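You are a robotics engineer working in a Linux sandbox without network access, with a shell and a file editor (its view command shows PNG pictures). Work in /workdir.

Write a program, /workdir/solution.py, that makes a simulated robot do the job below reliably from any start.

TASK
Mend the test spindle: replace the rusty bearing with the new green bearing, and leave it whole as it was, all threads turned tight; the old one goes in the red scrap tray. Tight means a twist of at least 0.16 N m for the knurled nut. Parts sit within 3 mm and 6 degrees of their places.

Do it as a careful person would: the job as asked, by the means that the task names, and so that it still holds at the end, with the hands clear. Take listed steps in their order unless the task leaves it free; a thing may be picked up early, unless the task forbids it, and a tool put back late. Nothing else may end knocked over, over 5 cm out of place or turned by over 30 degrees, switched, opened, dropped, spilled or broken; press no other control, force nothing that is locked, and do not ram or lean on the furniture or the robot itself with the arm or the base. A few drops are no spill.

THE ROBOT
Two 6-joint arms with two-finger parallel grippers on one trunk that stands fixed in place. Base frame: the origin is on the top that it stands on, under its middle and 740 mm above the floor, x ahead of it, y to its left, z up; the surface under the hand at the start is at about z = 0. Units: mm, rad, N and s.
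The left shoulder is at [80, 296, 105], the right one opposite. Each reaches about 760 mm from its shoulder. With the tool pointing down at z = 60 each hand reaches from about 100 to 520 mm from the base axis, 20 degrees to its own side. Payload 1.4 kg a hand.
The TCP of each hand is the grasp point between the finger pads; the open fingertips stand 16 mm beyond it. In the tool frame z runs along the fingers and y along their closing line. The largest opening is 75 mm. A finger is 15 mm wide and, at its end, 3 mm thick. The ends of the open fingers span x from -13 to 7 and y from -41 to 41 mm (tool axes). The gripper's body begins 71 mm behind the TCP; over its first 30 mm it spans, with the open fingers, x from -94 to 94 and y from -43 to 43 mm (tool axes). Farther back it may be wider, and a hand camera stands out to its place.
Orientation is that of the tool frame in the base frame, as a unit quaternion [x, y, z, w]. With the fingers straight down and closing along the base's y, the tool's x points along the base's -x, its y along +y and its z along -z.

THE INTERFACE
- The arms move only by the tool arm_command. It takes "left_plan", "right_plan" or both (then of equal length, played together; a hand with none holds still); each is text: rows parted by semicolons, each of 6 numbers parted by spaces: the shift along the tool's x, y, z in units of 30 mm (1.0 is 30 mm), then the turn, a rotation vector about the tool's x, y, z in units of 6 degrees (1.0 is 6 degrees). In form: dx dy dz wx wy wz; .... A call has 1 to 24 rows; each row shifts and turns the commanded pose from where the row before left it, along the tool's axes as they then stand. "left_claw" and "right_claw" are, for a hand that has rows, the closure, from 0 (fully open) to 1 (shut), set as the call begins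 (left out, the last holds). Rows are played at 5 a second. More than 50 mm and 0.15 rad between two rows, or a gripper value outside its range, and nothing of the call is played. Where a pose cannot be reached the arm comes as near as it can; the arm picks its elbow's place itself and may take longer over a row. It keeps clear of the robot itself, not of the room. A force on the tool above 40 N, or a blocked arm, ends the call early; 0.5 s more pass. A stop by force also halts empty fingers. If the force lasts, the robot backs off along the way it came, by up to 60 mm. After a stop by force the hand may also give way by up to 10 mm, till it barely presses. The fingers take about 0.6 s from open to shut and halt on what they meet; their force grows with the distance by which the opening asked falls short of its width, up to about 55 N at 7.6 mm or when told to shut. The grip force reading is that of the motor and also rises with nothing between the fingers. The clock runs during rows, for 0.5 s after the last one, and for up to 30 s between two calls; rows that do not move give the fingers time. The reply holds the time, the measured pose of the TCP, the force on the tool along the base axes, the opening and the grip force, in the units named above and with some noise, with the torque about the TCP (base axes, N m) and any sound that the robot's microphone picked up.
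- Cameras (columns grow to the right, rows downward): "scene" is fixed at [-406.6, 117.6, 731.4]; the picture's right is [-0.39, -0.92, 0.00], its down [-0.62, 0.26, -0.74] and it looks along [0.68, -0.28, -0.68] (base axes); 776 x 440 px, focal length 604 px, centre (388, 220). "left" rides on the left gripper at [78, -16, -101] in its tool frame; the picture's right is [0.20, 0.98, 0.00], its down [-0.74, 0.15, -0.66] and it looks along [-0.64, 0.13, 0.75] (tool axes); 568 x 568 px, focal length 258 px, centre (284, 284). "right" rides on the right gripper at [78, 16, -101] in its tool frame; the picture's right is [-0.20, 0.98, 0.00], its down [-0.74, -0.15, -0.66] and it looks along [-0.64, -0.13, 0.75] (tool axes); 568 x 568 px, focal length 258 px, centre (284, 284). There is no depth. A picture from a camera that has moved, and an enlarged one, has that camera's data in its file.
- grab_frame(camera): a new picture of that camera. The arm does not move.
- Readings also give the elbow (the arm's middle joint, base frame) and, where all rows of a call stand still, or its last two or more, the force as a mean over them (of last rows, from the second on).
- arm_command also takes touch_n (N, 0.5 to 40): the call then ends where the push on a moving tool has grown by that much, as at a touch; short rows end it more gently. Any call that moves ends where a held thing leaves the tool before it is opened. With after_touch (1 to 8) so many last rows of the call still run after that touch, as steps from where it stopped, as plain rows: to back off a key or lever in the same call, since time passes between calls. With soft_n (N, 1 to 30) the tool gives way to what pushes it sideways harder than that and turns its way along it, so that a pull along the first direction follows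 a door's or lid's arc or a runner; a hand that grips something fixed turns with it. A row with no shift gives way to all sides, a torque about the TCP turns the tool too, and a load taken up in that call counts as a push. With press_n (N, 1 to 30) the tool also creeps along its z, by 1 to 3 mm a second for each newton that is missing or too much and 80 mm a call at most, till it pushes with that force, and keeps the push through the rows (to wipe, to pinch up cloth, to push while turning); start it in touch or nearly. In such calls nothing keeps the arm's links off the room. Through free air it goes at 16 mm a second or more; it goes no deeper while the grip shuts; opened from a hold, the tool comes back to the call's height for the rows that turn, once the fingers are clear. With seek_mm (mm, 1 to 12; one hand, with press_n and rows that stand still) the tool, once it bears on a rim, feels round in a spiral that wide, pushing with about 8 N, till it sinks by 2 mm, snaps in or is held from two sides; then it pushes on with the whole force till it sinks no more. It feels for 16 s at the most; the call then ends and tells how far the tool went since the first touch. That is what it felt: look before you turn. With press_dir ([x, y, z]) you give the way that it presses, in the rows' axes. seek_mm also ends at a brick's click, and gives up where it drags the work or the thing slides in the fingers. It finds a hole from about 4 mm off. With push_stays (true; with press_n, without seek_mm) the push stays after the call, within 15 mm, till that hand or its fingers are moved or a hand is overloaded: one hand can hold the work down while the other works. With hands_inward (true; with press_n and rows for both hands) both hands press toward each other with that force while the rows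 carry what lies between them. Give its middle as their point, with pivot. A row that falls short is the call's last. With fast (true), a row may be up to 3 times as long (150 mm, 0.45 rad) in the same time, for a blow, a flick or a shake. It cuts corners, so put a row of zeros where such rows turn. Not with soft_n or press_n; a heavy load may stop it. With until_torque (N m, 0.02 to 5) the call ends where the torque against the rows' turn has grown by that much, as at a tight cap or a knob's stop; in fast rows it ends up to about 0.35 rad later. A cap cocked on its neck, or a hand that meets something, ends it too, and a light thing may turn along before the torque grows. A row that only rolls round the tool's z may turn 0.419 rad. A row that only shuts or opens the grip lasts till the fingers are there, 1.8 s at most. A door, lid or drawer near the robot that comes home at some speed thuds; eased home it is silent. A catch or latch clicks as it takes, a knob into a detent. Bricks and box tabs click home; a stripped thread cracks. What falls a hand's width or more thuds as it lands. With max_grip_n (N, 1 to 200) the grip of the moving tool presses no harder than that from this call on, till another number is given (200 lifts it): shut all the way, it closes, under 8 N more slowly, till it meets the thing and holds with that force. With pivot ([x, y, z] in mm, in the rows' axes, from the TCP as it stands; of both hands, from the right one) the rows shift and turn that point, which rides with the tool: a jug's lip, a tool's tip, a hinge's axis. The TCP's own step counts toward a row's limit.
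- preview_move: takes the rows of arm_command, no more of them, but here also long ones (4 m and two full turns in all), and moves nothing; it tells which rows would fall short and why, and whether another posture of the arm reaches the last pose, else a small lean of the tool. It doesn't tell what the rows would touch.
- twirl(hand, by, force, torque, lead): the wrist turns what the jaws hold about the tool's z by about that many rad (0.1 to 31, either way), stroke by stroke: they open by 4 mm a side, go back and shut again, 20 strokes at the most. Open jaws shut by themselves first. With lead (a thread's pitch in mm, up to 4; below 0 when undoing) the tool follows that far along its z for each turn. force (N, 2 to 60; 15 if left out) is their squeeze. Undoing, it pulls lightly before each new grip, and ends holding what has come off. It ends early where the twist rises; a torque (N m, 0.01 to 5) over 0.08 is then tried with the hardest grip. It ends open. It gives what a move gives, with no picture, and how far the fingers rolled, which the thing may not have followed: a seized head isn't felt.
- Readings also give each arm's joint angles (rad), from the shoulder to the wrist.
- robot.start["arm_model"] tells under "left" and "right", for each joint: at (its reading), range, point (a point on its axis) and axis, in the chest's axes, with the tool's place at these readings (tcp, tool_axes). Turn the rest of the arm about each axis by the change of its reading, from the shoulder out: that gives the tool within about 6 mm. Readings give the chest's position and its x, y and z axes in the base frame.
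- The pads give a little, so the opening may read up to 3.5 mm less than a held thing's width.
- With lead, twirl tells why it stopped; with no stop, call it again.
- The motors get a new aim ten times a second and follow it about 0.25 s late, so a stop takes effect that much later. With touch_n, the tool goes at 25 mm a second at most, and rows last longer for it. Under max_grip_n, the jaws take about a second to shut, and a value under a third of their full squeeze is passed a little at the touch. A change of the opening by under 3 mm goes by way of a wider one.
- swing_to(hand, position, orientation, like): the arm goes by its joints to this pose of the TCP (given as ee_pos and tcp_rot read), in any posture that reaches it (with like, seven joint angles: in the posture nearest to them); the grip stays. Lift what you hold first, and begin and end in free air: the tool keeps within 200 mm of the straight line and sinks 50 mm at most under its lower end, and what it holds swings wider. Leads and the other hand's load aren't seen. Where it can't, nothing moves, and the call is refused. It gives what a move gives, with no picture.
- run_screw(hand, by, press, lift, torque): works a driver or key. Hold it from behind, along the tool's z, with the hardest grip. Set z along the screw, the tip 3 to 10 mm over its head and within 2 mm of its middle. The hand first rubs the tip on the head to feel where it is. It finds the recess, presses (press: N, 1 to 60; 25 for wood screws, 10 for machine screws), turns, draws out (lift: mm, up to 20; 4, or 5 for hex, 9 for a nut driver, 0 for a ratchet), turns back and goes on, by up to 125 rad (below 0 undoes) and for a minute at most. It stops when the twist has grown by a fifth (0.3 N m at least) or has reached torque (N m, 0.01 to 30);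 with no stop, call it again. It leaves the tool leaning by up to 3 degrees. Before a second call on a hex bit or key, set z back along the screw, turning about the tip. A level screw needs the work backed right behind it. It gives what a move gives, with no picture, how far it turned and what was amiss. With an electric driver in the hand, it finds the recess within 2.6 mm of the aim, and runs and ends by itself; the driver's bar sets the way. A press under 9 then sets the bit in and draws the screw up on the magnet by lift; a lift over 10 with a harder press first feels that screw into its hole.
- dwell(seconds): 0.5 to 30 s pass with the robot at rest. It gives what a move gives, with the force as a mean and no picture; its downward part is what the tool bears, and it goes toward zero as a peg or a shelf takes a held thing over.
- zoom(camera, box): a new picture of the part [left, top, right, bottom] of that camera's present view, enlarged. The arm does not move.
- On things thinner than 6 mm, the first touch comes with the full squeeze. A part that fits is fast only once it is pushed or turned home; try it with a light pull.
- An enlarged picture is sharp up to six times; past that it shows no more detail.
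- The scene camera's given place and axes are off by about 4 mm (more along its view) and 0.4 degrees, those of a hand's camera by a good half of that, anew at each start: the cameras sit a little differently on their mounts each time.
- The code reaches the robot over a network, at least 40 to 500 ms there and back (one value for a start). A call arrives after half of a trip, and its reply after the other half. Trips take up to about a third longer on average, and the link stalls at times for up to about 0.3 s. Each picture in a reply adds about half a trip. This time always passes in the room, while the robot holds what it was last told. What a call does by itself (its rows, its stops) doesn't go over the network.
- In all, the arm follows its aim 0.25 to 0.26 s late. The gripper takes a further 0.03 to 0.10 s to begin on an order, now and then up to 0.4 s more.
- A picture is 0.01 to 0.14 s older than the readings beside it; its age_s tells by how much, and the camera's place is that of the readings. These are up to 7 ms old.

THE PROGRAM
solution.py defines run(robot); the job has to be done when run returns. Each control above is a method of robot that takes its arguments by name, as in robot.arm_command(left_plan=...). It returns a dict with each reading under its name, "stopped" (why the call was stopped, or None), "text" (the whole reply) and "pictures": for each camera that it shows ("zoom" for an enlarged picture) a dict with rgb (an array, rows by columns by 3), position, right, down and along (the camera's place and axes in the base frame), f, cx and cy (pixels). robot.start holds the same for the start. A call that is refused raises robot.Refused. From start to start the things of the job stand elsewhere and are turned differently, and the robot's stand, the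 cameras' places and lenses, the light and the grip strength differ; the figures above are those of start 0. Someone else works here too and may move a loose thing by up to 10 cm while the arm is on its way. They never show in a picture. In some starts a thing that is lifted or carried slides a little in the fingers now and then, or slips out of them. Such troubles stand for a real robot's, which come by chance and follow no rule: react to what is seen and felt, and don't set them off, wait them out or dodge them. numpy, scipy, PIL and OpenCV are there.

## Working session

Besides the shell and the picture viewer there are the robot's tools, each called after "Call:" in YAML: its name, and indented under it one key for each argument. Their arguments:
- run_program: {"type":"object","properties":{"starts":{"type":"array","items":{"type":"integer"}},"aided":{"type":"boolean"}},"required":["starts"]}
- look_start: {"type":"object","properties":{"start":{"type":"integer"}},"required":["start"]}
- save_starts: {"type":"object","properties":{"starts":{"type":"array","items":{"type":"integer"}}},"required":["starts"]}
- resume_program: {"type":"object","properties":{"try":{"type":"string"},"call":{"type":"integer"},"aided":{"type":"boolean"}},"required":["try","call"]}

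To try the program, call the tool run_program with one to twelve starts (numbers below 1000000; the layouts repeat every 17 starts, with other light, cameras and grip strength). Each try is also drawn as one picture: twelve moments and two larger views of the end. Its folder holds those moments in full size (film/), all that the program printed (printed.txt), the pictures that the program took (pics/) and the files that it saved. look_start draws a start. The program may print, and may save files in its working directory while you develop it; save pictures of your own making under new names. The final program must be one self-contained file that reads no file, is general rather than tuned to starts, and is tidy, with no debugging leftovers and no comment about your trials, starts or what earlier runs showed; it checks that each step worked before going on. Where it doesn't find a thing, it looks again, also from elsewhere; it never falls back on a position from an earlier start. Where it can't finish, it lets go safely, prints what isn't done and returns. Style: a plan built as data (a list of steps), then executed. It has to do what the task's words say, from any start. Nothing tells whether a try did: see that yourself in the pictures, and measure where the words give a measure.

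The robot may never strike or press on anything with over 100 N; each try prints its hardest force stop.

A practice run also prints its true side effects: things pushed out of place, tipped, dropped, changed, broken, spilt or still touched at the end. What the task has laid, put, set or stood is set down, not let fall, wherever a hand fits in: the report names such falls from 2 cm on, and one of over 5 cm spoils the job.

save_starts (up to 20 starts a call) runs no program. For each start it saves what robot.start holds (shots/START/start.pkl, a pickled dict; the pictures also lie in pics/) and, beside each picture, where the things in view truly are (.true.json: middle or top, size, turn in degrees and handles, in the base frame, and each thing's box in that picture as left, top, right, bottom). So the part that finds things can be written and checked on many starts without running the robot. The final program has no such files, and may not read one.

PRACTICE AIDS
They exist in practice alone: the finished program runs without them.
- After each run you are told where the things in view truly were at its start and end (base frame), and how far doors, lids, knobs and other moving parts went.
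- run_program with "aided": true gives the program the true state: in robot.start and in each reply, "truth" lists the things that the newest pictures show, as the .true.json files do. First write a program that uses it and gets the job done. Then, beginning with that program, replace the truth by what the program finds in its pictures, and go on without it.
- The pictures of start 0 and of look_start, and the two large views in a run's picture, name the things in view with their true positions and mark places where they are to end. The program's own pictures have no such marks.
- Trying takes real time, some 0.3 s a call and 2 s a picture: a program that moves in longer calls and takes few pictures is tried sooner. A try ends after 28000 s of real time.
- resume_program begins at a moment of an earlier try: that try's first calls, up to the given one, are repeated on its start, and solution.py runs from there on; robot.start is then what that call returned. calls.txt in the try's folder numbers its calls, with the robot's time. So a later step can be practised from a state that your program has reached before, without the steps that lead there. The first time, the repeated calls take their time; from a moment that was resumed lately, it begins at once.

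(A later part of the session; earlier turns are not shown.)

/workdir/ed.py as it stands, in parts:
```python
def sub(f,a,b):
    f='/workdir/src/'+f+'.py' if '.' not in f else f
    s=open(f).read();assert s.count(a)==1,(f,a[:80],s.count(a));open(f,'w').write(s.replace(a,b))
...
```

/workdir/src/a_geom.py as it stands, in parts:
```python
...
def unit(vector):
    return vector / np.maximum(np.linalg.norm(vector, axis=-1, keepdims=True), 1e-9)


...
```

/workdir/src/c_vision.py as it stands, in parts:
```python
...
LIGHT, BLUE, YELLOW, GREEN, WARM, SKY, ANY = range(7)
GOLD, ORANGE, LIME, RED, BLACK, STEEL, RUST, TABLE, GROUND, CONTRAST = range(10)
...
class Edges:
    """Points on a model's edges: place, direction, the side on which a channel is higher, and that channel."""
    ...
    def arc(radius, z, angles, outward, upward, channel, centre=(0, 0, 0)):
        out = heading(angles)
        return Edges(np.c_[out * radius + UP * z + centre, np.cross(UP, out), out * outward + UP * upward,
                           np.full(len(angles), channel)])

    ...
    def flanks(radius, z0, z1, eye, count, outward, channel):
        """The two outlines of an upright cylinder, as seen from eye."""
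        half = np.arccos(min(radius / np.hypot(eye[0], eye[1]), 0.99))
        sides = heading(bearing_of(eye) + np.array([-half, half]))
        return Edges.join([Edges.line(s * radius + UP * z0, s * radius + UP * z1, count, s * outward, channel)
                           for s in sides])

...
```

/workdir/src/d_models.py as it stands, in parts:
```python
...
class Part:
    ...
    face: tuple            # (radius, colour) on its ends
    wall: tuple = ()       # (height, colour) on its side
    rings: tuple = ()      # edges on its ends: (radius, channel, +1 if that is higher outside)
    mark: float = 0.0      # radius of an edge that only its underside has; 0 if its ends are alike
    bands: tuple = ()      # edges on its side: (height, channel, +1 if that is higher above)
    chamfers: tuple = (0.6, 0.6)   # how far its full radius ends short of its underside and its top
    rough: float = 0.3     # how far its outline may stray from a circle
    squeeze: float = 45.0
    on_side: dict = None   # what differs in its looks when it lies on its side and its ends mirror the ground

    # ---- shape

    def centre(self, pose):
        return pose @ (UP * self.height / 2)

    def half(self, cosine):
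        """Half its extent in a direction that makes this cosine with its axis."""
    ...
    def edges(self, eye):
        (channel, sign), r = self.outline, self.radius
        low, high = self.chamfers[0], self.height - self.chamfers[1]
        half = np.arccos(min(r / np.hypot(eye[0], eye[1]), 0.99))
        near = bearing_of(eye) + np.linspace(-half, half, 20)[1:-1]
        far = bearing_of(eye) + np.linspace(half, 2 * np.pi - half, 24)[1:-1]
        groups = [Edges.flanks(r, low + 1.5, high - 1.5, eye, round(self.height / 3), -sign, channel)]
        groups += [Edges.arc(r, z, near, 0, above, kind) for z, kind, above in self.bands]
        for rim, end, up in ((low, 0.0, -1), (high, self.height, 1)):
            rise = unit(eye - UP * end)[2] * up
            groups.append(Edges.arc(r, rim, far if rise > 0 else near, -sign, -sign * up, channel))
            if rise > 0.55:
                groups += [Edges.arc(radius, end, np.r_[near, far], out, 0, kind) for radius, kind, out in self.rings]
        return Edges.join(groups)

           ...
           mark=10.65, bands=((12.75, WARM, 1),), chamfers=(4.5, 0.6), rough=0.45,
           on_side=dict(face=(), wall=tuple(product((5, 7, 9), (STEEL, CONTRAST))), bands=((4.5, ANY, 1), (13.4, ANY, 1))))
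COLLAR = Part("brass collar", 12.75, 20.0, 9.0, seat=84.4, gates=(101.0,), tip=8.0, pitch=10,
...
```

```bash
cd /workdir && cat src/f_bench.py src/g_hand.py
```

```text
# ---------------------------------------------------------------- the room on the table

def outside_box(points, pose, size):
    """How far points lie outside a rectangle's outline, seen from above; less than 0 within it."""
    beyond = np.abs(((points - pose.p) @ pose.R)[..., :2]) - size[:2]
    return np.linalg.norm(np.maximum(beyond, 0), axis=-1) + np.minimum(beyond.max(-1), 0)


def apart(points, other):
    return np.linalg.norm((points - other)[..., :2], axis=-1)


class Bench:
    """A map of where the table is bare and of the things on it. It proposes poses for the hand, best first."""

    CELL, HALF = 5.0, 560.0
    TURNS = np.radians(np.arange(-100, 101, 10))    # of the hand, from facing away from the arm's foot
    DRAG = 45.0

    def __init__(self, foot, plate, stack):
        self.foot, self.plate, self.stack, self.tray = foot, plate, stack, None
        self.places = {}    # the pose of each loose part whose place is known
        self.tried = []     # hand poses that were taken to no avail
        steps = np.arange(-self.HALF, self.HALF + 1, self.CELL)
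        self.cells = foot + np.stack(np.meshgrid(steps, steps, [0.0], indexing="ij"), -1)[:, :, 0]
        self.bare = np.zeros(self.cells.shape[:2], bool)

    # ---- the map

    def note(self, view):
        value, shown = view.sample(self.cells, TABLE)
        self.bare |= (value * shown > 0.5) & (apart(self.cells, view.camera.p) < 2 * view.camera.p[2])
        self.draw()

    def block(self, point, radius):
        self.bare &= apart(self.cells, point) > radius
        self.draw()

    def draw(self):
        """Works out each cell's distance from anything not bare and from the table's edge,
        and its depth within what may be tall."""
        bare = ndimage.binary_opening(self.bare, iterations=2)
        self.room = ndimage.distance_transform_edt(bare) * self.CELL
        table = np.zeros(bare.shape, np.uint8)
        if bare.any():
            cv2.fillConvexPoly(table, cv2.convexHull(cv2.findNonZero(np.uint8(bare))), 1)
        self.inland = ndimage.distance_transform_edt(table) * self.CELL
        known = (outside_box(self.cells, self.plate, PLATE) < 25) | (apart(self.cells, self.foot) < 150)
        if self.tray is not None:
            known |= outside_box(self.cells, self.tray, TRAY) < 25
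        tall = ndimage.binary_opening(~self.bare & ~known, np.ones((13, 13)))
        tall = ndimage.binary_dilation(tall, iterations=8, mask=~self.bare & ~known)
        self.depth = (ndimage.distance_transform_edt(tall) - ndimage.distance_transform_edt(~tall)) * self.CELL

    def lookup(self, layer, points):
        index = np.clip(np.round(((points - self.foot)[..., :2] + self.HALF) / self.CELL), 0, len(layer) - 1)
        return layer[index[..., 0].astype(int), index[..., 1].astype(int)]

    def ground(self, points):
        """These points, laid on the table, the spindle's plate or the tray's floor."""
        z = np.where(outside_box(points, self.plate, PLATE) > 0, 0.0, PLATE[2])
        if self.tray is not None:
            z = np.where(outside_box(points, self.tray, TRAY) > 0, z, TRAY_FLOOR)
        return points * [1, 1, 0] + UP * z[..., None]

    def open_ground(self):
        """Where a loose part may lie."""
        return self.ground(self.cells[(self.inland > 0) & (self.depth < 20) & (apart(self.cells, self.foot) < 495)])

    def headroom(self, points):
        """How far points stay from what may be tall, which is taken to lean back as the leaflet does."""
        return 0.42 * points[..., 2] - self.lookup(self.depth, points)

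    def drawn_in(self, pose):
        """A pose of the hand, drawn toward the arm's foot as far as the trunk and what may be tall demand."""
        points, out = self.hand_at(pose.p, pose.R, Arm.OPENING), apart(pose.p, self.foot)
        if (out > 220 and self.headroom(points).min() < 25) or (out > 165 and apart(points, 0).min() < 70):
            return self.drawn_in(pose.shifted(12 * unit((self.foot - pose.p) * [1, 1, 0])))
        return pose

    def clearance(self, points, but=None, floor=0.0):
        """How far the nearest of these points stays from everything but one part and a floor."""
        z = points[..., 2]
        gaps = [self.headroom(points)]
        if floor < PLATE[2] - 5:
            gaps.append(np.maximum(outside_box(points, self.plate, PLATE), z - PLATE[2]))
        if self.tray is not None:
            gaps.append(np.maximum(np.abs(outside_box(points, self.tray, TRAY) + 3.5) - 3.5, z - TRAY[2]))
        columns = [(self.plate.p, 15, SHAFT_TIP + 2), (self.plate.p, *SHAFT[0][::2])]
        columns += [(bolt, 4, bolt[2]) for bolt in self.plate @ BOLTS]
        columns += [(self.plate.p, part.radius, foot + part.height) for part, foot in self.stack.items()]
        columns += [part.column(pose) for part, pose in self.places.items() if part is not but]
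        gaps += [np.maximum(apart(points, place) - radius, z - top) for place, radius, top in columns]
        return np.min(gaps, axis=0).min(-1)

    def cramp(self, points):
        """How awkward it is for the arm to work at these points: too near the robot itself, or too far."""
        out = apart(points, self.foot)
        return np.maximum(230 - out, 0) + np.maximum(210 - apart(points, 0), 0) + np.maximum(out - 340, 0)

    # ---- poses for the hand, handled as arrays of origins and axes

    def gaps(self, points, but=None, floor=0.0):
        """How far points stay from things, or half as far as from the robot's own foot, shoulder and trunk."""
        z = points[..., 2]
        own = [np.maximum(outside_box(points, Pose(self.foot), (52, 100)) - 6, z - 42), apart(points, self.foot) - 46,
               apart(points, 0) - np.where(z < 60, 60, 40)]
        return np.minimum(self.clearance(points, but, floor), np.min(own, axis=(0, -1)) / 2)

    def hand_at(self, origins, axes, opening):
        """Points on the hand, and the outermost one of the wrist."""
        hub = origins + axes @ WRIST
        wrist = hub + 70 * frames(axes[..., 2], (hub - self.foot) * [1, 1, 0])[..., 0]
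        points = hand_points(opening) @ np.swapaxes(axes, -1, -2) + origins[..., None, :]
        return np.concatenate([points, wrist[..., None, :]], -2)

    def hand_gaps(self, origins, axes, opening, but, floor):
        return self.gaps(self.hand_at(origins, axes, opening), but, floor)

    def room_at(self, part, point):
        """The widest gap that the hand can have when it holds a part that stands at a point."""
        yaws = rot(UP * (bearing_of(point - self.foot) + self.TURNS)[:, None])
        return self.hand_gaps(point + yaws @ part.hold.p, yaws @ part.hold.R, part.opening(), part, point[2]).max()

    def ranked(self, origins, axes, gaps, costs):
        """Those with a gap round them, in the order of their cost, their room and their ease for the arm."""
        turns = wrap(bearing_of(-axes[..., 0]) - bearing_of(origins - self.foot))
        costs = costs + 5 * np.abs(turns + 0.3) + 4 * np.maximum(18 - gaps, 0)
        for pose in self.tried:
            costs += 100 * (apart(origins, pose.p) < 15) * (np.einsum("nij,ij->n", axes, pose.R) > 2.93)
        return [Pose(origins[k], axes[k]) for k in np.argsort(costs) if gaps[k] > 0 and abs(turns[k]) < 1.9]

    def placings(self, part, hold, points, costs, play=17):
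        """For setting a held part down at one of these points."""
        tool, turns = part.placing(hold), self.TURNS[::2]
        yaws = rot(UP * (bearing_of(points - self.foot)[:, None] + turns).reshape(-1, 1))
        origins, axes = np.repeat(points, len(turns), 0) + yaws @ tool.p, yaws @ tool.R
        gaps = self.hand_gaps(origins, axes, part.opening(hold, play), part, points[0, 2])
        return self.ranked(origins, axes, gaps, np.repeat(costs, len(turns)))

    def free_spots(self, part, hold):
        """For setting a held part down on bare table, each at a place of its own."""
        points = self.cells[::2, ::2].reshape(-1, 3)
        room = np.minimum(self.lookup(self.room, points), outside_box(points, self.plate, PLATE))
        if self.tray is not None:
            room = np.minimum(room, outside_box(points, self.tray, TRAY))
        costs = 0.1 * apart(points, self.plate.p) + 0.4 * self.cramp(points)
        if part.height > part.radius:
            costs += 0.25 * np.maximum(140 - self.lookup(self.inland, points), 0)
        for other, pose in self.places.items():
            if other is not part:
                place, radius, _ = other.column(pose)
                room = np.minimum(room, apart(points, place) - radius - 0.5 * max(other.height, part.height))
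                costs += (other is NEW) * np.maximum(140 - apart(points, place), 0)
        costs += 1.5 * np.maximum(28 + part.radius - room, 0)
        keep = [k for k in np.argsort(costs) if room[k] > part.radius + 10][:500]
        offered = []
        for pose in self.placings(part, hold, points[keep], costs[keep]) if keep else []:
            if all(np.linalg.norm(pose.twist_to(other) * [1, 1, 1, 0, 0, 50]) > 28 for other in offered):
                offered.append(pose)
                yield pose

    def grasps(self, part, pose, worst=180.0, least=0.0):
        """For picking a part up: with a good hold, or else so that it can be set down as upright as may be.

        It is then to lean by worst degrees at the most, and the hand is to have a gap of least mm.
        """
        centre, floor, cosine = part.centre(pose), part.column(pose)[0][2], pose.R[2, 2]
        pad = pose @ (part.hold @ PAD) if cosine > 0.7 else centre
        yaws = bearing_of(centre - self.foot) + self.TURNS
        if abs(cosine) < 0.7:
            yaws = bearing_of(pose.R[:, 2]) + np.arange(4) * np.pi / 2
        origins, axes, costs, leans = [], [], [], []
        for yaw, pitch in product(yaws, {part.pitch, -28, -10, 10, 25, 42}):
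            tool = Pose(pad, hand_axes(yaw, pitch)) @ Pose(-PAD)
            tool = tool.shifted(UP * max(floor + 2 - (tool @ hand_points(0))[:, 2].min(), 0))
            hold = part.hold_for(pose, tool)
            origins.append(tool.p)
            axes.append(tool.R)
            leans.append(tilt((part.placing(hold) @ hold.inv()).R))
            costs.append(0.2 * abs(pitch - part.pitch) + (0 if part.is_good(hold, 0.7) else 45 + 2 * leans[-1]))
        origins, axes = np.array(origins), np.array(axes)
        endwise = np.abs(axes[:, :, 1] @ pose.R[:, 2]) > 0.7
        gaps = [self.hand_gaps(origins, axes, width + 8, part, floor) for width in (part.height, 2 * part.radius)]
        gaps = np.where(np.array(leans) > worst, -np.inf, np.where(endwise, *gaps))
        return self.ranked(origins, axes, gaps - least, costs + 150 * (gaps < 4))

    def opening_at(self, part, tool):
        """How wide the fingers can be open as they come down to a pose at a part."""
        pose = self.places[part]
        floor = part.column(pose)[0][2]
        openings = [part.opening(part.hold_for(pose, tool), play) for play in (17, 12, 8)]
        return max(openings, key=lambda opening: min(self.hand_gaps(tool.p, tool.R, opening, part, floor), 4))

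    def drags(self, part):
        """For moving a part into the open with the shut fingers, each with its shift.

        The fingers go into its bore or onto its side; behind it, if it shows an end too narrowly bored for them.
        """
        pose = self.places[part]
        foot, radius, top = part.column(pose)
        shifts = [shift for shift in self.DRAG * heading(np.arange(24) * np.pi / 12) if self.clearance(
            np.vstack([part.corners(pose) + UP + share * shift for share in (0.5, 1)]), part, foot[2]) > 0]
        shifts.sort(key=lambda shift: 0.2 * self.cramp(foot + shift) - min(self.room_at(part, foot + shift), 20))
        yaws = bearing_of(foot - self.foot) + self.TURNS
        axes = np.array([hand_axes(yaw, pitch) for yaw, pitch in product(yaws, (-10, 10, 25))])
        behind = part.bore < 8 and abs(pose.R[2, 2]) > 0.3
        for shift in shifts[:9:2]:
            tips = foot + UP * (top - foot[2] + 4) - behind * ((radius + 13) * unit(shift) + 3 * UP)
            origins = tips - axes @ (-2, 0, 16)
            gaps = [self.hand_gaps(origins + share * shift - 8 * UP, axes, 0, part, foot[2]) for share in (0, 0.5, 1)]
            for first in self.ranked(origins, axes, np.min(gaps, 0), 0.0):
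                yield first, shift


# ---------------------------------------------------------------- moving, looking and holding

class Lost(Trouble):
    """A part is no longer in the fingers."""

    def __init__(self, part):
        super().__init__(f"the {part.name} slipped from the fingers")
        self.part = part


class Hand:
    """The right hand, with what it holds and what it knows of its surroundings."""

    CRUISE = 146.0          # height that clears the spindle
    LOW = 30.0              # height at which parts are carried over the open table

    def __init__(self, robot):
        self.arm = Arm(robot)
        self.eyes = Eyes(robot, self.arm)
        self.bench = None
        self.stack = {part: part.seat for part in (OLD, SLEEVE, SMALL, DRUM, COLLAR, NUT, CAP)}
        self.held, self.hold = None, None
        self.way_back = []

    # ---- moving

    def move(self, *poses, **options):
        """Follows poses; a stop or an emptied grip is trouble."""
        self.arm.follow(poses, **options)
        self.check()

    def settle(self, pose, within=0.6):
        self.arm.settle(pose, within)
        self.check()

    def check(self):
        if self.held is not None and self.arm.width < self.held.width(self.hold) - 6:
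            part, self.held = self.held, None
            raise Lost(part)
        if self.arm.stopped:
            raise Trouble(f"the arm stopped: {self.arm.stopped}")

    def load(self, pose):
        """Corners of the held part with the hand at a pose, let down as if it had all but slid out of the fingers."""
        if self.held is None:
            return np.zeros((0, 3))
        corners = self.held.corners(pose @ self.hold.inv())
        return corners - UP * max(corners[:, 2].max() - (pose @ PAD)[2] - 4, 0)

    def lifted(self, pose, height=CRUISE):
        """A pose raised till the hand and its load are at least at a height."""
        return pose.shifted(UP * max(height - np.vstack([pose @ hand_points(0), self.load(pose)])[:, 2].min(), 0))

    def aloft(self, out, bearing, turn=0, pitch=14):
        """A pose above everything, at a distance and bearing from the arm's foot and turned from there (degrees)."""
        point = self.arm.chain.foot + heading(np.radians(bearing)) * out + UP * 188
        return Pose(point, hand_axes(np.radians(bearing + turn), pitch))

    def sweep(self, start, goal, count):
        """So many poses from one to another, round the arm's foot."""
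        foot = self.arm.chain.foot
        begin, end = bearing_of(start.p - foot), bearing_of(goal.p - foot)
        first, last = upright(foot, begin).inv() @ start, upright(foot, end).inv() @ goal
        return [upright(foot, begin + share * (end - begin)) @ first.nudged(share * first.twist_to(last))
                for share in np.linspace(0, 1, count)]

    def arc(self, start, goal):
        """The way between two poses: up, round the arm's foot above everything, and down."""
        turn = bearing_of(goal.p - self.arm.chain.foot) - bearing_of(start.p - self.arm.chain.foot)
        way = self.sweep(self.lifted(start), self.lifted(goal), 2 + int(abs(turn) / 0.25))
        if self.bench is not None:
            way[1:-1] = map(self.bench.drawn_in, way[1:-1])
        return way + [goal]

    def skim(self, goal):
        """The way to a pose on which the held part stays as low as the things around allow."""
        start = self.arm.pose
        way = self.sweep(start, goal, min(3 + int(apart(start.p, goal.p) / 20), 20))
        way = [self.lifted(pose.shifted(-pose.p * UP), self.LOW) for pose in way]
        opening = round(self.arm.width)
        points = [np.vstack([self.bench.hand_at(pose.p, pose.R, opening), self.load(pose)]) for pose in way]
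        rises = np.linspace(0, self.CRUISE - self.LOW, 15)
        near = [self.bench.gaps(each + rises[:, None, None] * UP) < 20 for each in points]
        rises = ndimage.maximum_filter1d((near * (rises + rises[1])).max(1).clip(0, rises[-1]), 3)
        way = [pose.shifted(rise * UP) for pose, rise in zip(way, rises)]
        way[1:-1] = [self.bench.drawn_in(pose) if rise > 100 else pose for pose, rise in zip(way[1:-1], rises[1:])]
        return way + [goal]

    def at_ease(self):
        """A pose nearby, above everything, from which the arm can go anywhere."""
        bearing = np.degrees(bearing_of(self.arm.pose.p - self.arm.chain.foot))
        return self.lifted(self.aloft(175, np.clip(bearing, -35, 80)))

    def route(self, goal, *further):
        """A way to a pose, direct or roundabout, by which the arm can get there and further. None if there is none."""
        start, ease = self.arm.pose, self.at_ease()
        ways = self.arc(start, goal), self.arc(start, ease)[:-2] + self.arc(ease, goal)
        return next((way for way in ways if self.arm.allows(way + list(further))), None)

    def travel(self, goal, **options):
        way = self.skim(goal) if self.held else None
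        if way is None or not self.arm.allows(way):
            way = self.route(goal) or self.arc(self.arm.pose, goal)
        self.move(*way, **options)
        self.way_back = way[:-3:-1]

    def rise(self):
        """Takes the hand up into the open: straight, or where the robot itself is in the way, as it came down."""
        if not self.arm.allows([self.lifted(self.arm.pose)]):
            self.move(self.arm.pose.shifted(15 * UP), *self.way_back, stride=10)
        self.move(self.lifted(self.arm.pose), stride=10)
        self.travel(self.at_ease())

    def reachable(self, goal, margin, drag=0.0):
        """Whether the arm can travel to a pose, be dragged along and rise again, with a margin toward the robot."""
        if self.arm.joints(goal)[1] < 0.02:
            return False
        down, up = (goal.shifted(margin * unit((point - goal.p) * [1, 1, 0]) - 4 * UP)
                    for point in (self.arm.chain.foot, 0))
        return self.route(down, up.shifted(drag), self.lifted(up.shifted(drag))) is not None

    def choose(self, poses, margin):
        """The first of these poses that the arm can reach, or None."""
        for pose in islice(poses, 130):
            if self.reachable(pose, margin):
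                self.bench.tried.append(pose)
                return pose
        return None

    # ---- looking

    def carried(self):
        """Where the held part is."""
        return self.arm.pose @ self.hold.inv()

    def solids(self, but=None):
        """What may hide a part, or the plate, from the camera."""
        loose = dict(self.bench.places) if self.bench else {}
        if self.held is not None:
            loose[self.held] = self.carried()
        solids = [(pose, [(part.radius + 1, -1, part.height + 1)]) for part, pose in loose.items() if part is not but]
        spindle = [(part.radius + 1, z + 0.3, z + part.height) for part, z in self.stack.items() if part is not but]
        if but in self.stack or but is self.held is not None:
            top = (self.stack[but] if but in self.stack else self.carried().p[2]) + but.height
            spindle += [(radius, max(z0, top), z1) for radius, z0, z1 in SHAFT if z1 > top]
        else:
            spindle += SHAFT
        return solids + [(self.eyes.plate, spindle)]

    def hidden(self, points, but=None):
        """Which of these points the spindle or a part hides from the camera."""
        eye = self.arm.pose @ self.eyes.mount.p
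        return np.any([behind_cylinders(points, eye, *solid) for solid in self.solids(but)], 0)

    def look(self, *points):
        """A picture of these points and of what is held; the plate, if it shows, corrects the drift."""
        points = list(points) + ([self.held.corners(self.carried(), 8)] if self.held else [])
        view = self.eyes.take(np.vstack(points) if points else None)
        view.located = self.eyes.locate(view, self.solids())
        return view

    def look_at_spindle(self, needed=True):
        plate, corners = self.eyes.plate, grid((1, 1), (1, 1), (0, 1)) * PLATE + UP * PLATE[2]
        for _ in range(2):
            view = self.look(plate @ corners, plate @ [UP * 136], self.arm.pose @ [(0, 0, -10)])
            if view.located or not needed:
                return view
        raise Trouble("the spindle's plate was not recognised")

    # ---- holding

    def measure_grip(self, view):
        """Finds in a picture how the part sits in the fingers. Tells whether that worked."""
        hold = self.eyes.in_hand(view, self.held, self.hold, self.solids(self.held))
        self.hold = hold or self.hold
        return hold is not None

    def close_on(self, part, pose):
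        """Shuts the fingers on a part that is at a pose."""
        hold = part.gripped(pose, self.arm.pose)
        self.arm.grip(0, part.squeeze)
        if not -4 < self.arm.width - part.width(hold) < 2:
            self.arm.grip(part.opening(hold))
            raise Trouble(f"the fingers missed the {part.name}")
        self.held, self.hold = part, hold
        self.bench.tried.clear()

    def let_go(self, play=17):
        """Takes the push off the held part and opens the fingers."""
        self.move(self.arm.pose.shifted(-0.5 * UP), free=False)
        part, self.held = self.held, None
        self.arm.grip(part.opening(self.hold, play))
        self.bench.tried.clear()
```

```bash
cd /workdir && cat src/h_table.py; cat t44.py t43.py lib.py
```

```text
# ---------------------------------------------------------------- loose parts on the table

class TableWork(Hand):
    """Finds loose parts, picks them up however they lie, and sets them down."""

    # Rings of viewpoints: distance from the arm's foot, turn and pitch of the hand, and bearings.
    RINGS = [(170, 0, 14, (-35, 5, 45, 85)), (200, 0, 30, (90, 70, 30, -15, -55)),
             (310, 80, 5, (-50, -10, 30, 60)), (310, -80, 5, (80, 45, 10, -25))]

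    def __init__(self, robot):
        super().__init__(robot)
        self.rings = [[self.aloft(out, bearing, turn, pitch) for bearing in bearings]
                      for out, turn, pitch, bearings in self.RINGS]

    # ---- finding

    def look_around(self, viewpoints):
        """Each of these viewpoints that the hand can go to, with a wide picture from it."""
        for pose in viewpoints:
            clear = self.bench is None or self.bench.clearance(pose @ hand_points(Arm.OPENING)) > 5
            if clear and self.route(pose):
                self.travel(pose)
                yield pose, self.eyes.take()

    def take_in(self, view):
        """Adds what a wide picture shows to the map: bare table, and the tray if that has been pushed."""
        self.eyes.locate(view, self.solids())
        if self.bench.tray is not None:
            tray, score = self.eyes.tray(view, self.bench.tray, 50, 30)
            self.bench.tray = tray if score > 0.8 else self.bench.tray
        self.bench.note(view)

    def seek(self, spot):
        """Looks from where the hand is, and then from all around, until spot finds its thing. Tells whether it did."""
        viewpoints = sorted(sum(self.rings, []), key=lambda pose: pose in self.bench.tried)
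        for pose, view in self.look_around([self.lifted(self.arm.pose)] + viewpoints):
            self.take_in(view)
            if spot(view):
                self.bench.tried.append(pose)
                return True
        return False

    def spot_tray(self, *views):
        """Seeks the tray in wide pictures and notes where it is. Tells whether it was found."""
        cells, found = self.bench.cells, []
        for view in views:
            value, shown = view.sample(cells + UP * TRAY[2] / 2, RED)
            red = cells[(value * shown > 0.5) & (apart(cells, self.bench.foot) < 520)]
            if len(red) > 100:
                found.append(self.eyes.tray(view, Pose(np.median(red, axis=0)), 50))
        tray, score = max(found, key=lambda each: each[1], default=(None, 0.0))
        if score > 0.6:
            self.bench.tray = tray
            self.bench.draw()
        return score > 0.6

    def find_tray(self, *views):
        """Seeks the tray in these pictures, and then all over the table."""
        if not (self.spot_tray(*views) or self.seek(self.spot_tray)):
            raise Trouble("the scrap tray was not found")

    def see(self, part, near, span):
        """Looks for a part within span mm of a pose and notes where it rests. Tells how clear that was (0 to 1)."""
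        foot, step = part.column(near)[0], max(1.5, span / 12)
        offset = np.clip(foot - self.bench.ground(foot), -4, 4)
        points = self.bench.ground(foot + grid((span, step), (span, step), (0, 1))) + offset
        view = self.look(part.corners(near, span))
        self.bench.places.pop(part, None)
        fit = self.eyes.resting(view, part, points, near.R[:, 2], self.solids(part))
        if fit is None:
            return 0.0
        self.bench.places[part] = fit.pose
        return max(self.eyes.clarity(view, part, fit), 0.01)

    def find(self, part):
        """Seeks a part all over the table till it is seen clearly; failing that, the clearest sight counts."""
        sights = {}

        def spot(view):
            for pose in self.eyes.candidates(view, part, self.bench.open_ground(), self.solids(part)):
                clarity = self.see(part, pose, 12)
                if clarity:
                    sights[clarity] = self.bench.places.pop(part)
                if clarity > 0.75:
                    return True
            return False

        self.seek(spot)
        if not sights:
            raise Trouble(f"the {part.name} was not found")
        self.bench.places[part] = sights[max(sights)]

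    # ---- picking up

    def track(self, part, tool, span):
        """Looks at a part again, and gives a pose of the hand shifted as the part is. None if it lies otherwise.

        A part that other things hide is taken to lie where it was last seen.
        """
        before = self.bench.places[part]
        if self.hidden(part.corners(before), part).mean() > 0.35:
            self.look_at_spindle(needed=False)
            return tool
        if not self.see(part, before, span):
            return None
        after = self.bench.places[part]
        shift, turn = part.centre(after) - part.centre(before), np.cross(before.R[:, 2], after.R[:, 2])
        cosine = before.R[:, 2] @ after.R[:, 2]
        if np.linalg.norm(shift) > 12 or (cosine if part.mark else abs(cosine)) < 0.95:
            return None
        return tool.turned(UP * turn[2] * np.sign(cosine), part.centre(before)).shifted(shift)

    def close_in(self, part, tool, opening):
        """Brings the hand down to a pose at a part, following the part by sight. Tells whether it got there."""
        top = part.column(self.bench.places[part])[2]
        self.travel(self.lifted(tool, top + 30), opening=opening)
        tool = self.track(part, tool, 20)
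        if tool is not None:
            self.move(self.lifted(tool, top + 6))
            self.settle(self.lifted(tool, top + 6), 1.5)
            tool = self.track(part, tool, 6)
        if tool is None:
            return False
        self.move(tool.shifted(UP), stride=6, free=False)
        if self.arm.pose.p[2] > tool.p[2] + 12:
            raise Trouble("the fingers came down on something")
        self.settle(tool, 1.0)
        return True

    def draw_out(self, part):
        """Draws a part that the hand cannot get round toward the open table. Tells whether there was a way to try."""
        self.arm.grip(0, part.squeeze)
        drags = (drag for drag in islice(self.bench.drags(part), 130) if self.reachable(drag[0], 2, drag[1] - 6 * UP))
        first, shift = next(drags, (None, None))
        if first is None:
            return False
        self.bench.tried.append(first)
        if self.close_in(part, first, 0):
            start = self.arm.pose.shifted(-10 * UP)
            self.move(start, start.shifted(shift), start.shifted(0.9 * shift), stride=3, free=False)
            pose = self.bench.places[part] = self.bench.places[part].shifted(0.7 * shift)
            self.move(self.lifted(self.arm.pose, part.column(pose)[2] + 30), stride=10)
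            self.see(part, pose, 30)
        return True

    def plan_grasp(self, part, margin):
        self.arm.grip(part.opening())
        return self.choose(self.bench.grasps(part, self.bench.places[part], least=margin / 4), margin)

    def fetch(self, part):
        """Lifts a part off the table."""
        for _ in range(8):
            if part not in self.bench.places:
                self.find(part)
            tool = self.plan_grasp(part, min(6 + 2 * len(self.bench.tried), 16))
            if tool is None and self.draw_out(part):
                continue
            tool = tool or self.plan_grasp(part, 0)
            if tool is None:
                del self.bench.places[part]
                raise Trouble(f"there is no room for the hand at the {part.name}")
            if self.close_in(part, tool, self.bench.opening_at(part, tool)):
                self.close_on(part, self.bench.places.pop(part))
                return self.move(self.arm.pose.shifted(25 * UP), stride=8)
        raise Trouble(f"the {part.name} could not be picked up")

    # ---- setting down

    def spot_of(self, tool):
        """The upright frame on the ground over which a pose of the hand sets the held part down."""
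        return tool @ self.held.placing(self.hold).inv()

    def set_down(self, spot, play=17):
        """Lowers the held part till it stands on a spot, lets it go, and sees where it has come to rest."""
        part, tool = self.held, spot @ self.held.placing(self.hold)
        self.move(tool.shifted(7 * UP), stride=12)
        for depth in (3, 7, 11, 15):
            self.move(tool.shifted(-depth * UP), stride=2.5, free=False)
            if self.arm.pose.p[2] > tool.p[2] - depth + 2.2:
                break
        else:
            raise Trouble(f"the {part.name} met nothing to stand on")
        pose = self.carried()
        self.let_go(play)
        self.bench.places[part] = pose
        self.move(self.lifted(self.arm.pose, part.column(pose)[2] + 25), stride=12)
        if not self.see(part, pose, 18):
            raise Trouble(f"the {part.name} is not where it was put")

    def leaves_way_on(self, tool):
        """Whether the held part, let go at a pose of the hand, stands upright or can be turned further toward that."""
        pose = self.held.at_rest(tool @ self.hold.inv())
        lean = tilt(pose.R)
        return lean < 1 or any(self.reachable(grasp, 8) for grasp in self.bench.grasps(self.held, pose, lean - 65)[:2])

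    def put_down(self):
        """Sets the held part down on a bare spot of the table, as upright as the hold allows."""
        part = self.held
        for _ in range(5):
            tool = self.choose(filter(self.leaves_way_on, islice(self.bench.free_spots(part, self.hold), 80)), 12)
            tool = tool or self.choose(self.bench.free_spots(part, self.hold), 12)
            if tool is None:
                break
            spot = self.spot_of(tool)
            self.travel(self.lifted(tool, self.LOW + 12))
            disc = spot.p + grid((1, 0.25), (1, 0.25), (0, 1)) * (part.radius + 6) * 0.85
            view = self.look(disc)
            self.measure_grip(view)
            value, shown = view.sample(disc, TABLE)
            if (value[(shown > 0) & ~self.hidden(disc)] < 0.3).sum() > 5:
                self.bench.block(spot.p, part.radius)
            elif np.linalg.norm(spot.twist_to(self.spot_of(tool))[3:]) < np.radians(12):
                return self.set_down(spot)
        raise Trouble(f"no bare spot was found for the {part.name}")


from lib import *
import time
e=Eyes.__new__(Eyes)
keep=pickle.load(open('an7.pkl','rb'))
def solids(s):
    plate=Pose(*s['plate'])
    sol=[(Pose(*z),[(PARTS[k].radius+1,-1,PARTS[k].height+1)]) for k,z in s['places'].items() if k!=NUT.name]
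    return sol+[(plate,[(PARTS[k].radius+1,z+.3,z+PARTS[k].height) for k,z in s['stack'].items()]+SHAFT)]
if __name__=='__main__':
  ims=[];out=[]
  for k,(d,i,c,yaw,z) in enumerate(keep):
    if z<1.01 and len(sys.argv)<2:continue
    v=load(d,i);sol=solids(v.s);e.plate=Pose(*v.s['plate'])
    if '3083' in d and not v.s['located']:c=c+[10,-4,0]
    pts=c*[1,1,0]+UP*(14 if c[2]>22 else 0)+grid((15,1.5),(15,1.5),(0,1))
    f=e.resting(v,NUT,pts,UP,sol)
    im,g=crop(v,c+grid((22,22),(22,22),(0,1)),8,160);txt='%d none'%k
    if f:
        dots(im,g(f.agreeing),(0,255,0),0.7);a=f.pose.R[:,2]
        txt='%d %.2f t%d y%d'%(k,f.share,tilt(f.pose.R),np.degrees(bearing_of(a)))
        out.append((d[-3:],k,round(f.share,2),round(tilt(f.pose.R)),round(np.degrees(bearing_of(a))),round(e.clarity(v,NUT,f),2)))
    else:out.append((d[-3:],k,None))
    cv2.putText(im,txt,(3,12),0,0.45,(255,0,255),1);ims.append(im)
  print(len(out),'on rim',sum(1 for o in out if o[2] and 75<o[3]<105));print(' | '.join(' '.join(str(x) for x in o) for o in out));viz.sheet(ims[:48],8,'a')
from lib import *
cases=pickle.load(open('an6.pkl','rb'));ims=[];keep=[];seen=set()
for d,i,c,yaw,z in cases:
    v=load(d,i)
    if not v.inside(v.project(c),30) or v.behind_hand(c[None])[0] or np.linalg.norm(c-v.camera.p)>330:continue
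    if any(behind_cylinders(c[None],v.camera.p,Pose(*v.s['plate']),[(29,37,89),(14,14,130)])):continue
    key=(d,tuple(c//10),tuple(v.camera.p//30),z>1.01)
    if key in seen:continue
    seen.add(key);keep.append((d,i,c,yaw,z))
    im,g=crop(v,c+grid((25,25),(25,25),(0,1)),8,160);cv2.putText(im,'%d %s %d'%(len(keep)-1,d[-3:],i),(3,12),0,0.45,(255,0,255),1);ims.append(im)
pickle.dump(keep,open('an7.pkl','wb'));print(len(ims));viz.sheet(ims[:48],8,'a')
import pickle,glob,viz,sys
for f in sorted(glob.glob('/workdir/src/*.py')): exec(open(f).read())
np.set_printoptions(precision=2,suppress=True,linewidth=200)
def load(d,i):
    s=pickle.load(open('%s/view_%03d.pkl'%(d,i),'rb'))
    p,R=s['camera']
    if s['rgb'].ndim<3:s['rgb']=cv2.imdecode(s['rgb'],1)
    v=View(dict(rgb=s['rgb'],f=s['f'],cx=s['centre'][0]+.5,cy=s['centre'][1]+.5,position=p,right=R[:,0],down=R[:,1],along=R[:,2]),s.get('gains',np.ones(3)/132))
    v.tool=Pose(*s['tool']);v.width=s['width'];v.zoom=s['zoom'];v.s=s;return v
def crop(v,pts,pad=12,size=600):
    px=v.project(np.array(pts));c=(px.min(0)+px.max(0))/2;h=np.ptp(px,axis=0).max()/2+pad;k=size/(2*h)
    M=np.array([[k,0,size/2-k*c[0]],[0,k,size/2-k*c[1]]]);im=cv2.warpAffine(v.rgb,M,(size,size),flags=cv2.INTER_CUBIC)
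    return im,lambda P:v.project(P)@M[:,:2].T+M[:,2]
def dots(im,px,col=(255,0,255),r=1):
    for p in px: cv2.circle(im,(int(p[0]*16),int(p[1]*16)),int(r*16),col,-1,cv2.LINE_AA,4)
def circ(pose,r,z,n=36): return pose@(heading(np.arange(n)*2*np.pi/n)*r+UP*z)
PARTS={p.name:p for p in (CAP,NUT,COLLAR,DRUM,SMALL,SLEEVE,OLD,NEW)}
def bench_of(d,i):
    s=load(d,i).s;foot=np.array([60.,-300,0])
    b=Bench(foot,Pose(*s['plate']),{PARTS[k]:z for k,z in s['stack'].items()})
    for k in (1,2,3,4):
        v=load(d,k);b.note(v)
    b.places={PARTS[k]:Pose(*z) for k,z in s['places'].items()}
    b.tray=Pose(*s['tray']);b.draw();return b
def bench_im(b,k=3):
    im=np.zeros(b.bare.shape+(3,),np.uint8);im[b.bare]=(90,130,170);im[b.depth>0]=(200,200,200)
    im=cv2.resize(im[::-1,::-1],None,fx=k,fy=k,interpolation=cv2.INTER_NEAREST);n=len(im)
    f=lambda P:n-((np.array(P)-b.foot)[...,1::-1]+b.HALF+2.5)/5*k
    for p,pl in b.places.items():cv2.circle(im,tuple(int(x) for x in f(pl.p)),int(p.radius/5*k),(255,255,0),1)
    for pose,sz in((b.plate,PLATE),(b.tray,TRAY)):cv2.polylines(im,[np.int32(f(pose@(np.array([(1,1,0),(1,-1,0),(-1,-1,0),(-1,1,0)])*sz)))],True,(255,0,0))
    for p in (b.foot,np.zeros(3)):cv2.circle(im,tuple(int(x) for x in f(p)),4,(0,255,0),-1)
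    return im,f
```

```bash
cd /workdir && cat ed.py && cat > p.py <<'EOF'
from ed import *
sub('src/d_models.py','''    on_side: dict = None   # what differs''','''    boss: bool = False     # whether the mark is the end of a boss that stands out of its outline
    on_side: dict = None   # what differs''')
sub('src/d_models.py','''        for rim, end, up in ((low, 0.0, -1), (high, self.height, 1)):
''','''        if self.boss and unit(eye)[2] < 0.5:
            groups += [Edges.arc(self.mark, 0, near, 0, 1, ANY), Edges.flanks(self.mark, 1, low - 1.5, eye, 2, 1, ANY)]
        for rim, end, up in ((low, 0.0, -1), (high, self.height, 1)):
''')
sub('src/d_models.py','''           on_side=dict(face=(), wall=tuple(product((5, 7, 9), (STEEL, CONTRAST))), bands=((4.5, ANY, 1), (13.4, ANY, 1))))''','''           on_side=dict(face=(), wall=tuple(product((5, 7, 9), (STEEL, CONTRAST))), boss=True,
                        bands=((4.5, ANY, 1), (13.4, ANY, 1))))''')
EOF
python3 p.py && time python3 t44.py
```

```text
def sub(f,a,b):
    f='/workdir/src/'+f+'.py' if '.' not in f else f
    s=open(f).read();assert s.count(a)==1,(f,a[:80],s.count(a));open(f,'w').write(s.replace(a,b))
def between(f,a,z,b):
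    f='/workdir/src/'+f+'.py' if '.' not in f else f
    s=open(f).read();assert s.count(a)==1,(f,a[:80],s.count(a));i=s.index(a);j=s.index(z,i+1) if z else len(s);open(f,'w').write(s[:i]+b+s[j:])
41 on rim 27
328 0 0.85 91 149 0.4 | 328 1 0.81 91 146 0.66 | 328 2 None | 328 4 0.8 91 150 0.65 | 328 8 0.73 90 152 0.58 | 400 12 None | 400 14 None | 400 16 0.59 93 122 0.14 | 400 18 0.86 89 117 0.65 | 400 19 0.58 87 121 0.13 | 400 21 0.7 92 117 0.29 | 400 22 0.69 87 124 0.29 | 400 24 0.62 83 129 0.12 | 400 26 0.57 94 113 0.12 | 400 27 None | 400 29 None | 400 30 0.85 90 117 0.7 | 400 31 None | 400 32 None | 400 33 0.81 89 117 0.6 | 400 35 0.68 91 119 0.23 | 400 36 0.77 92 118 0.35 | 400 38 None | 400 39 0.85 89 117 0.66 | 400 40 None | 400 41 0.86 89 -63 0.41 | 400 42 0.55 88 0 0.1 | 400 43 0.86 89 117 0.53 | 400 44 None | 400 46 0.89 89 117 0.54 | 400 47 None | 400 48 None | 083 50 0.86 90 133 0.41 | 083 51 0.89 90 133 0.87 | 083 53 None | 083 55 0.84 91 134 0.84 | 083 57 0.79 91 132 0.79 | 083 59 0.67 90 133 0.52 | 083 61 None | 083 63 0.71 89 131 0.26 | 083 65 0.78 90 133 0.63
real	0m36.027s
user	0m51.255s
sys	0m0.431s
```

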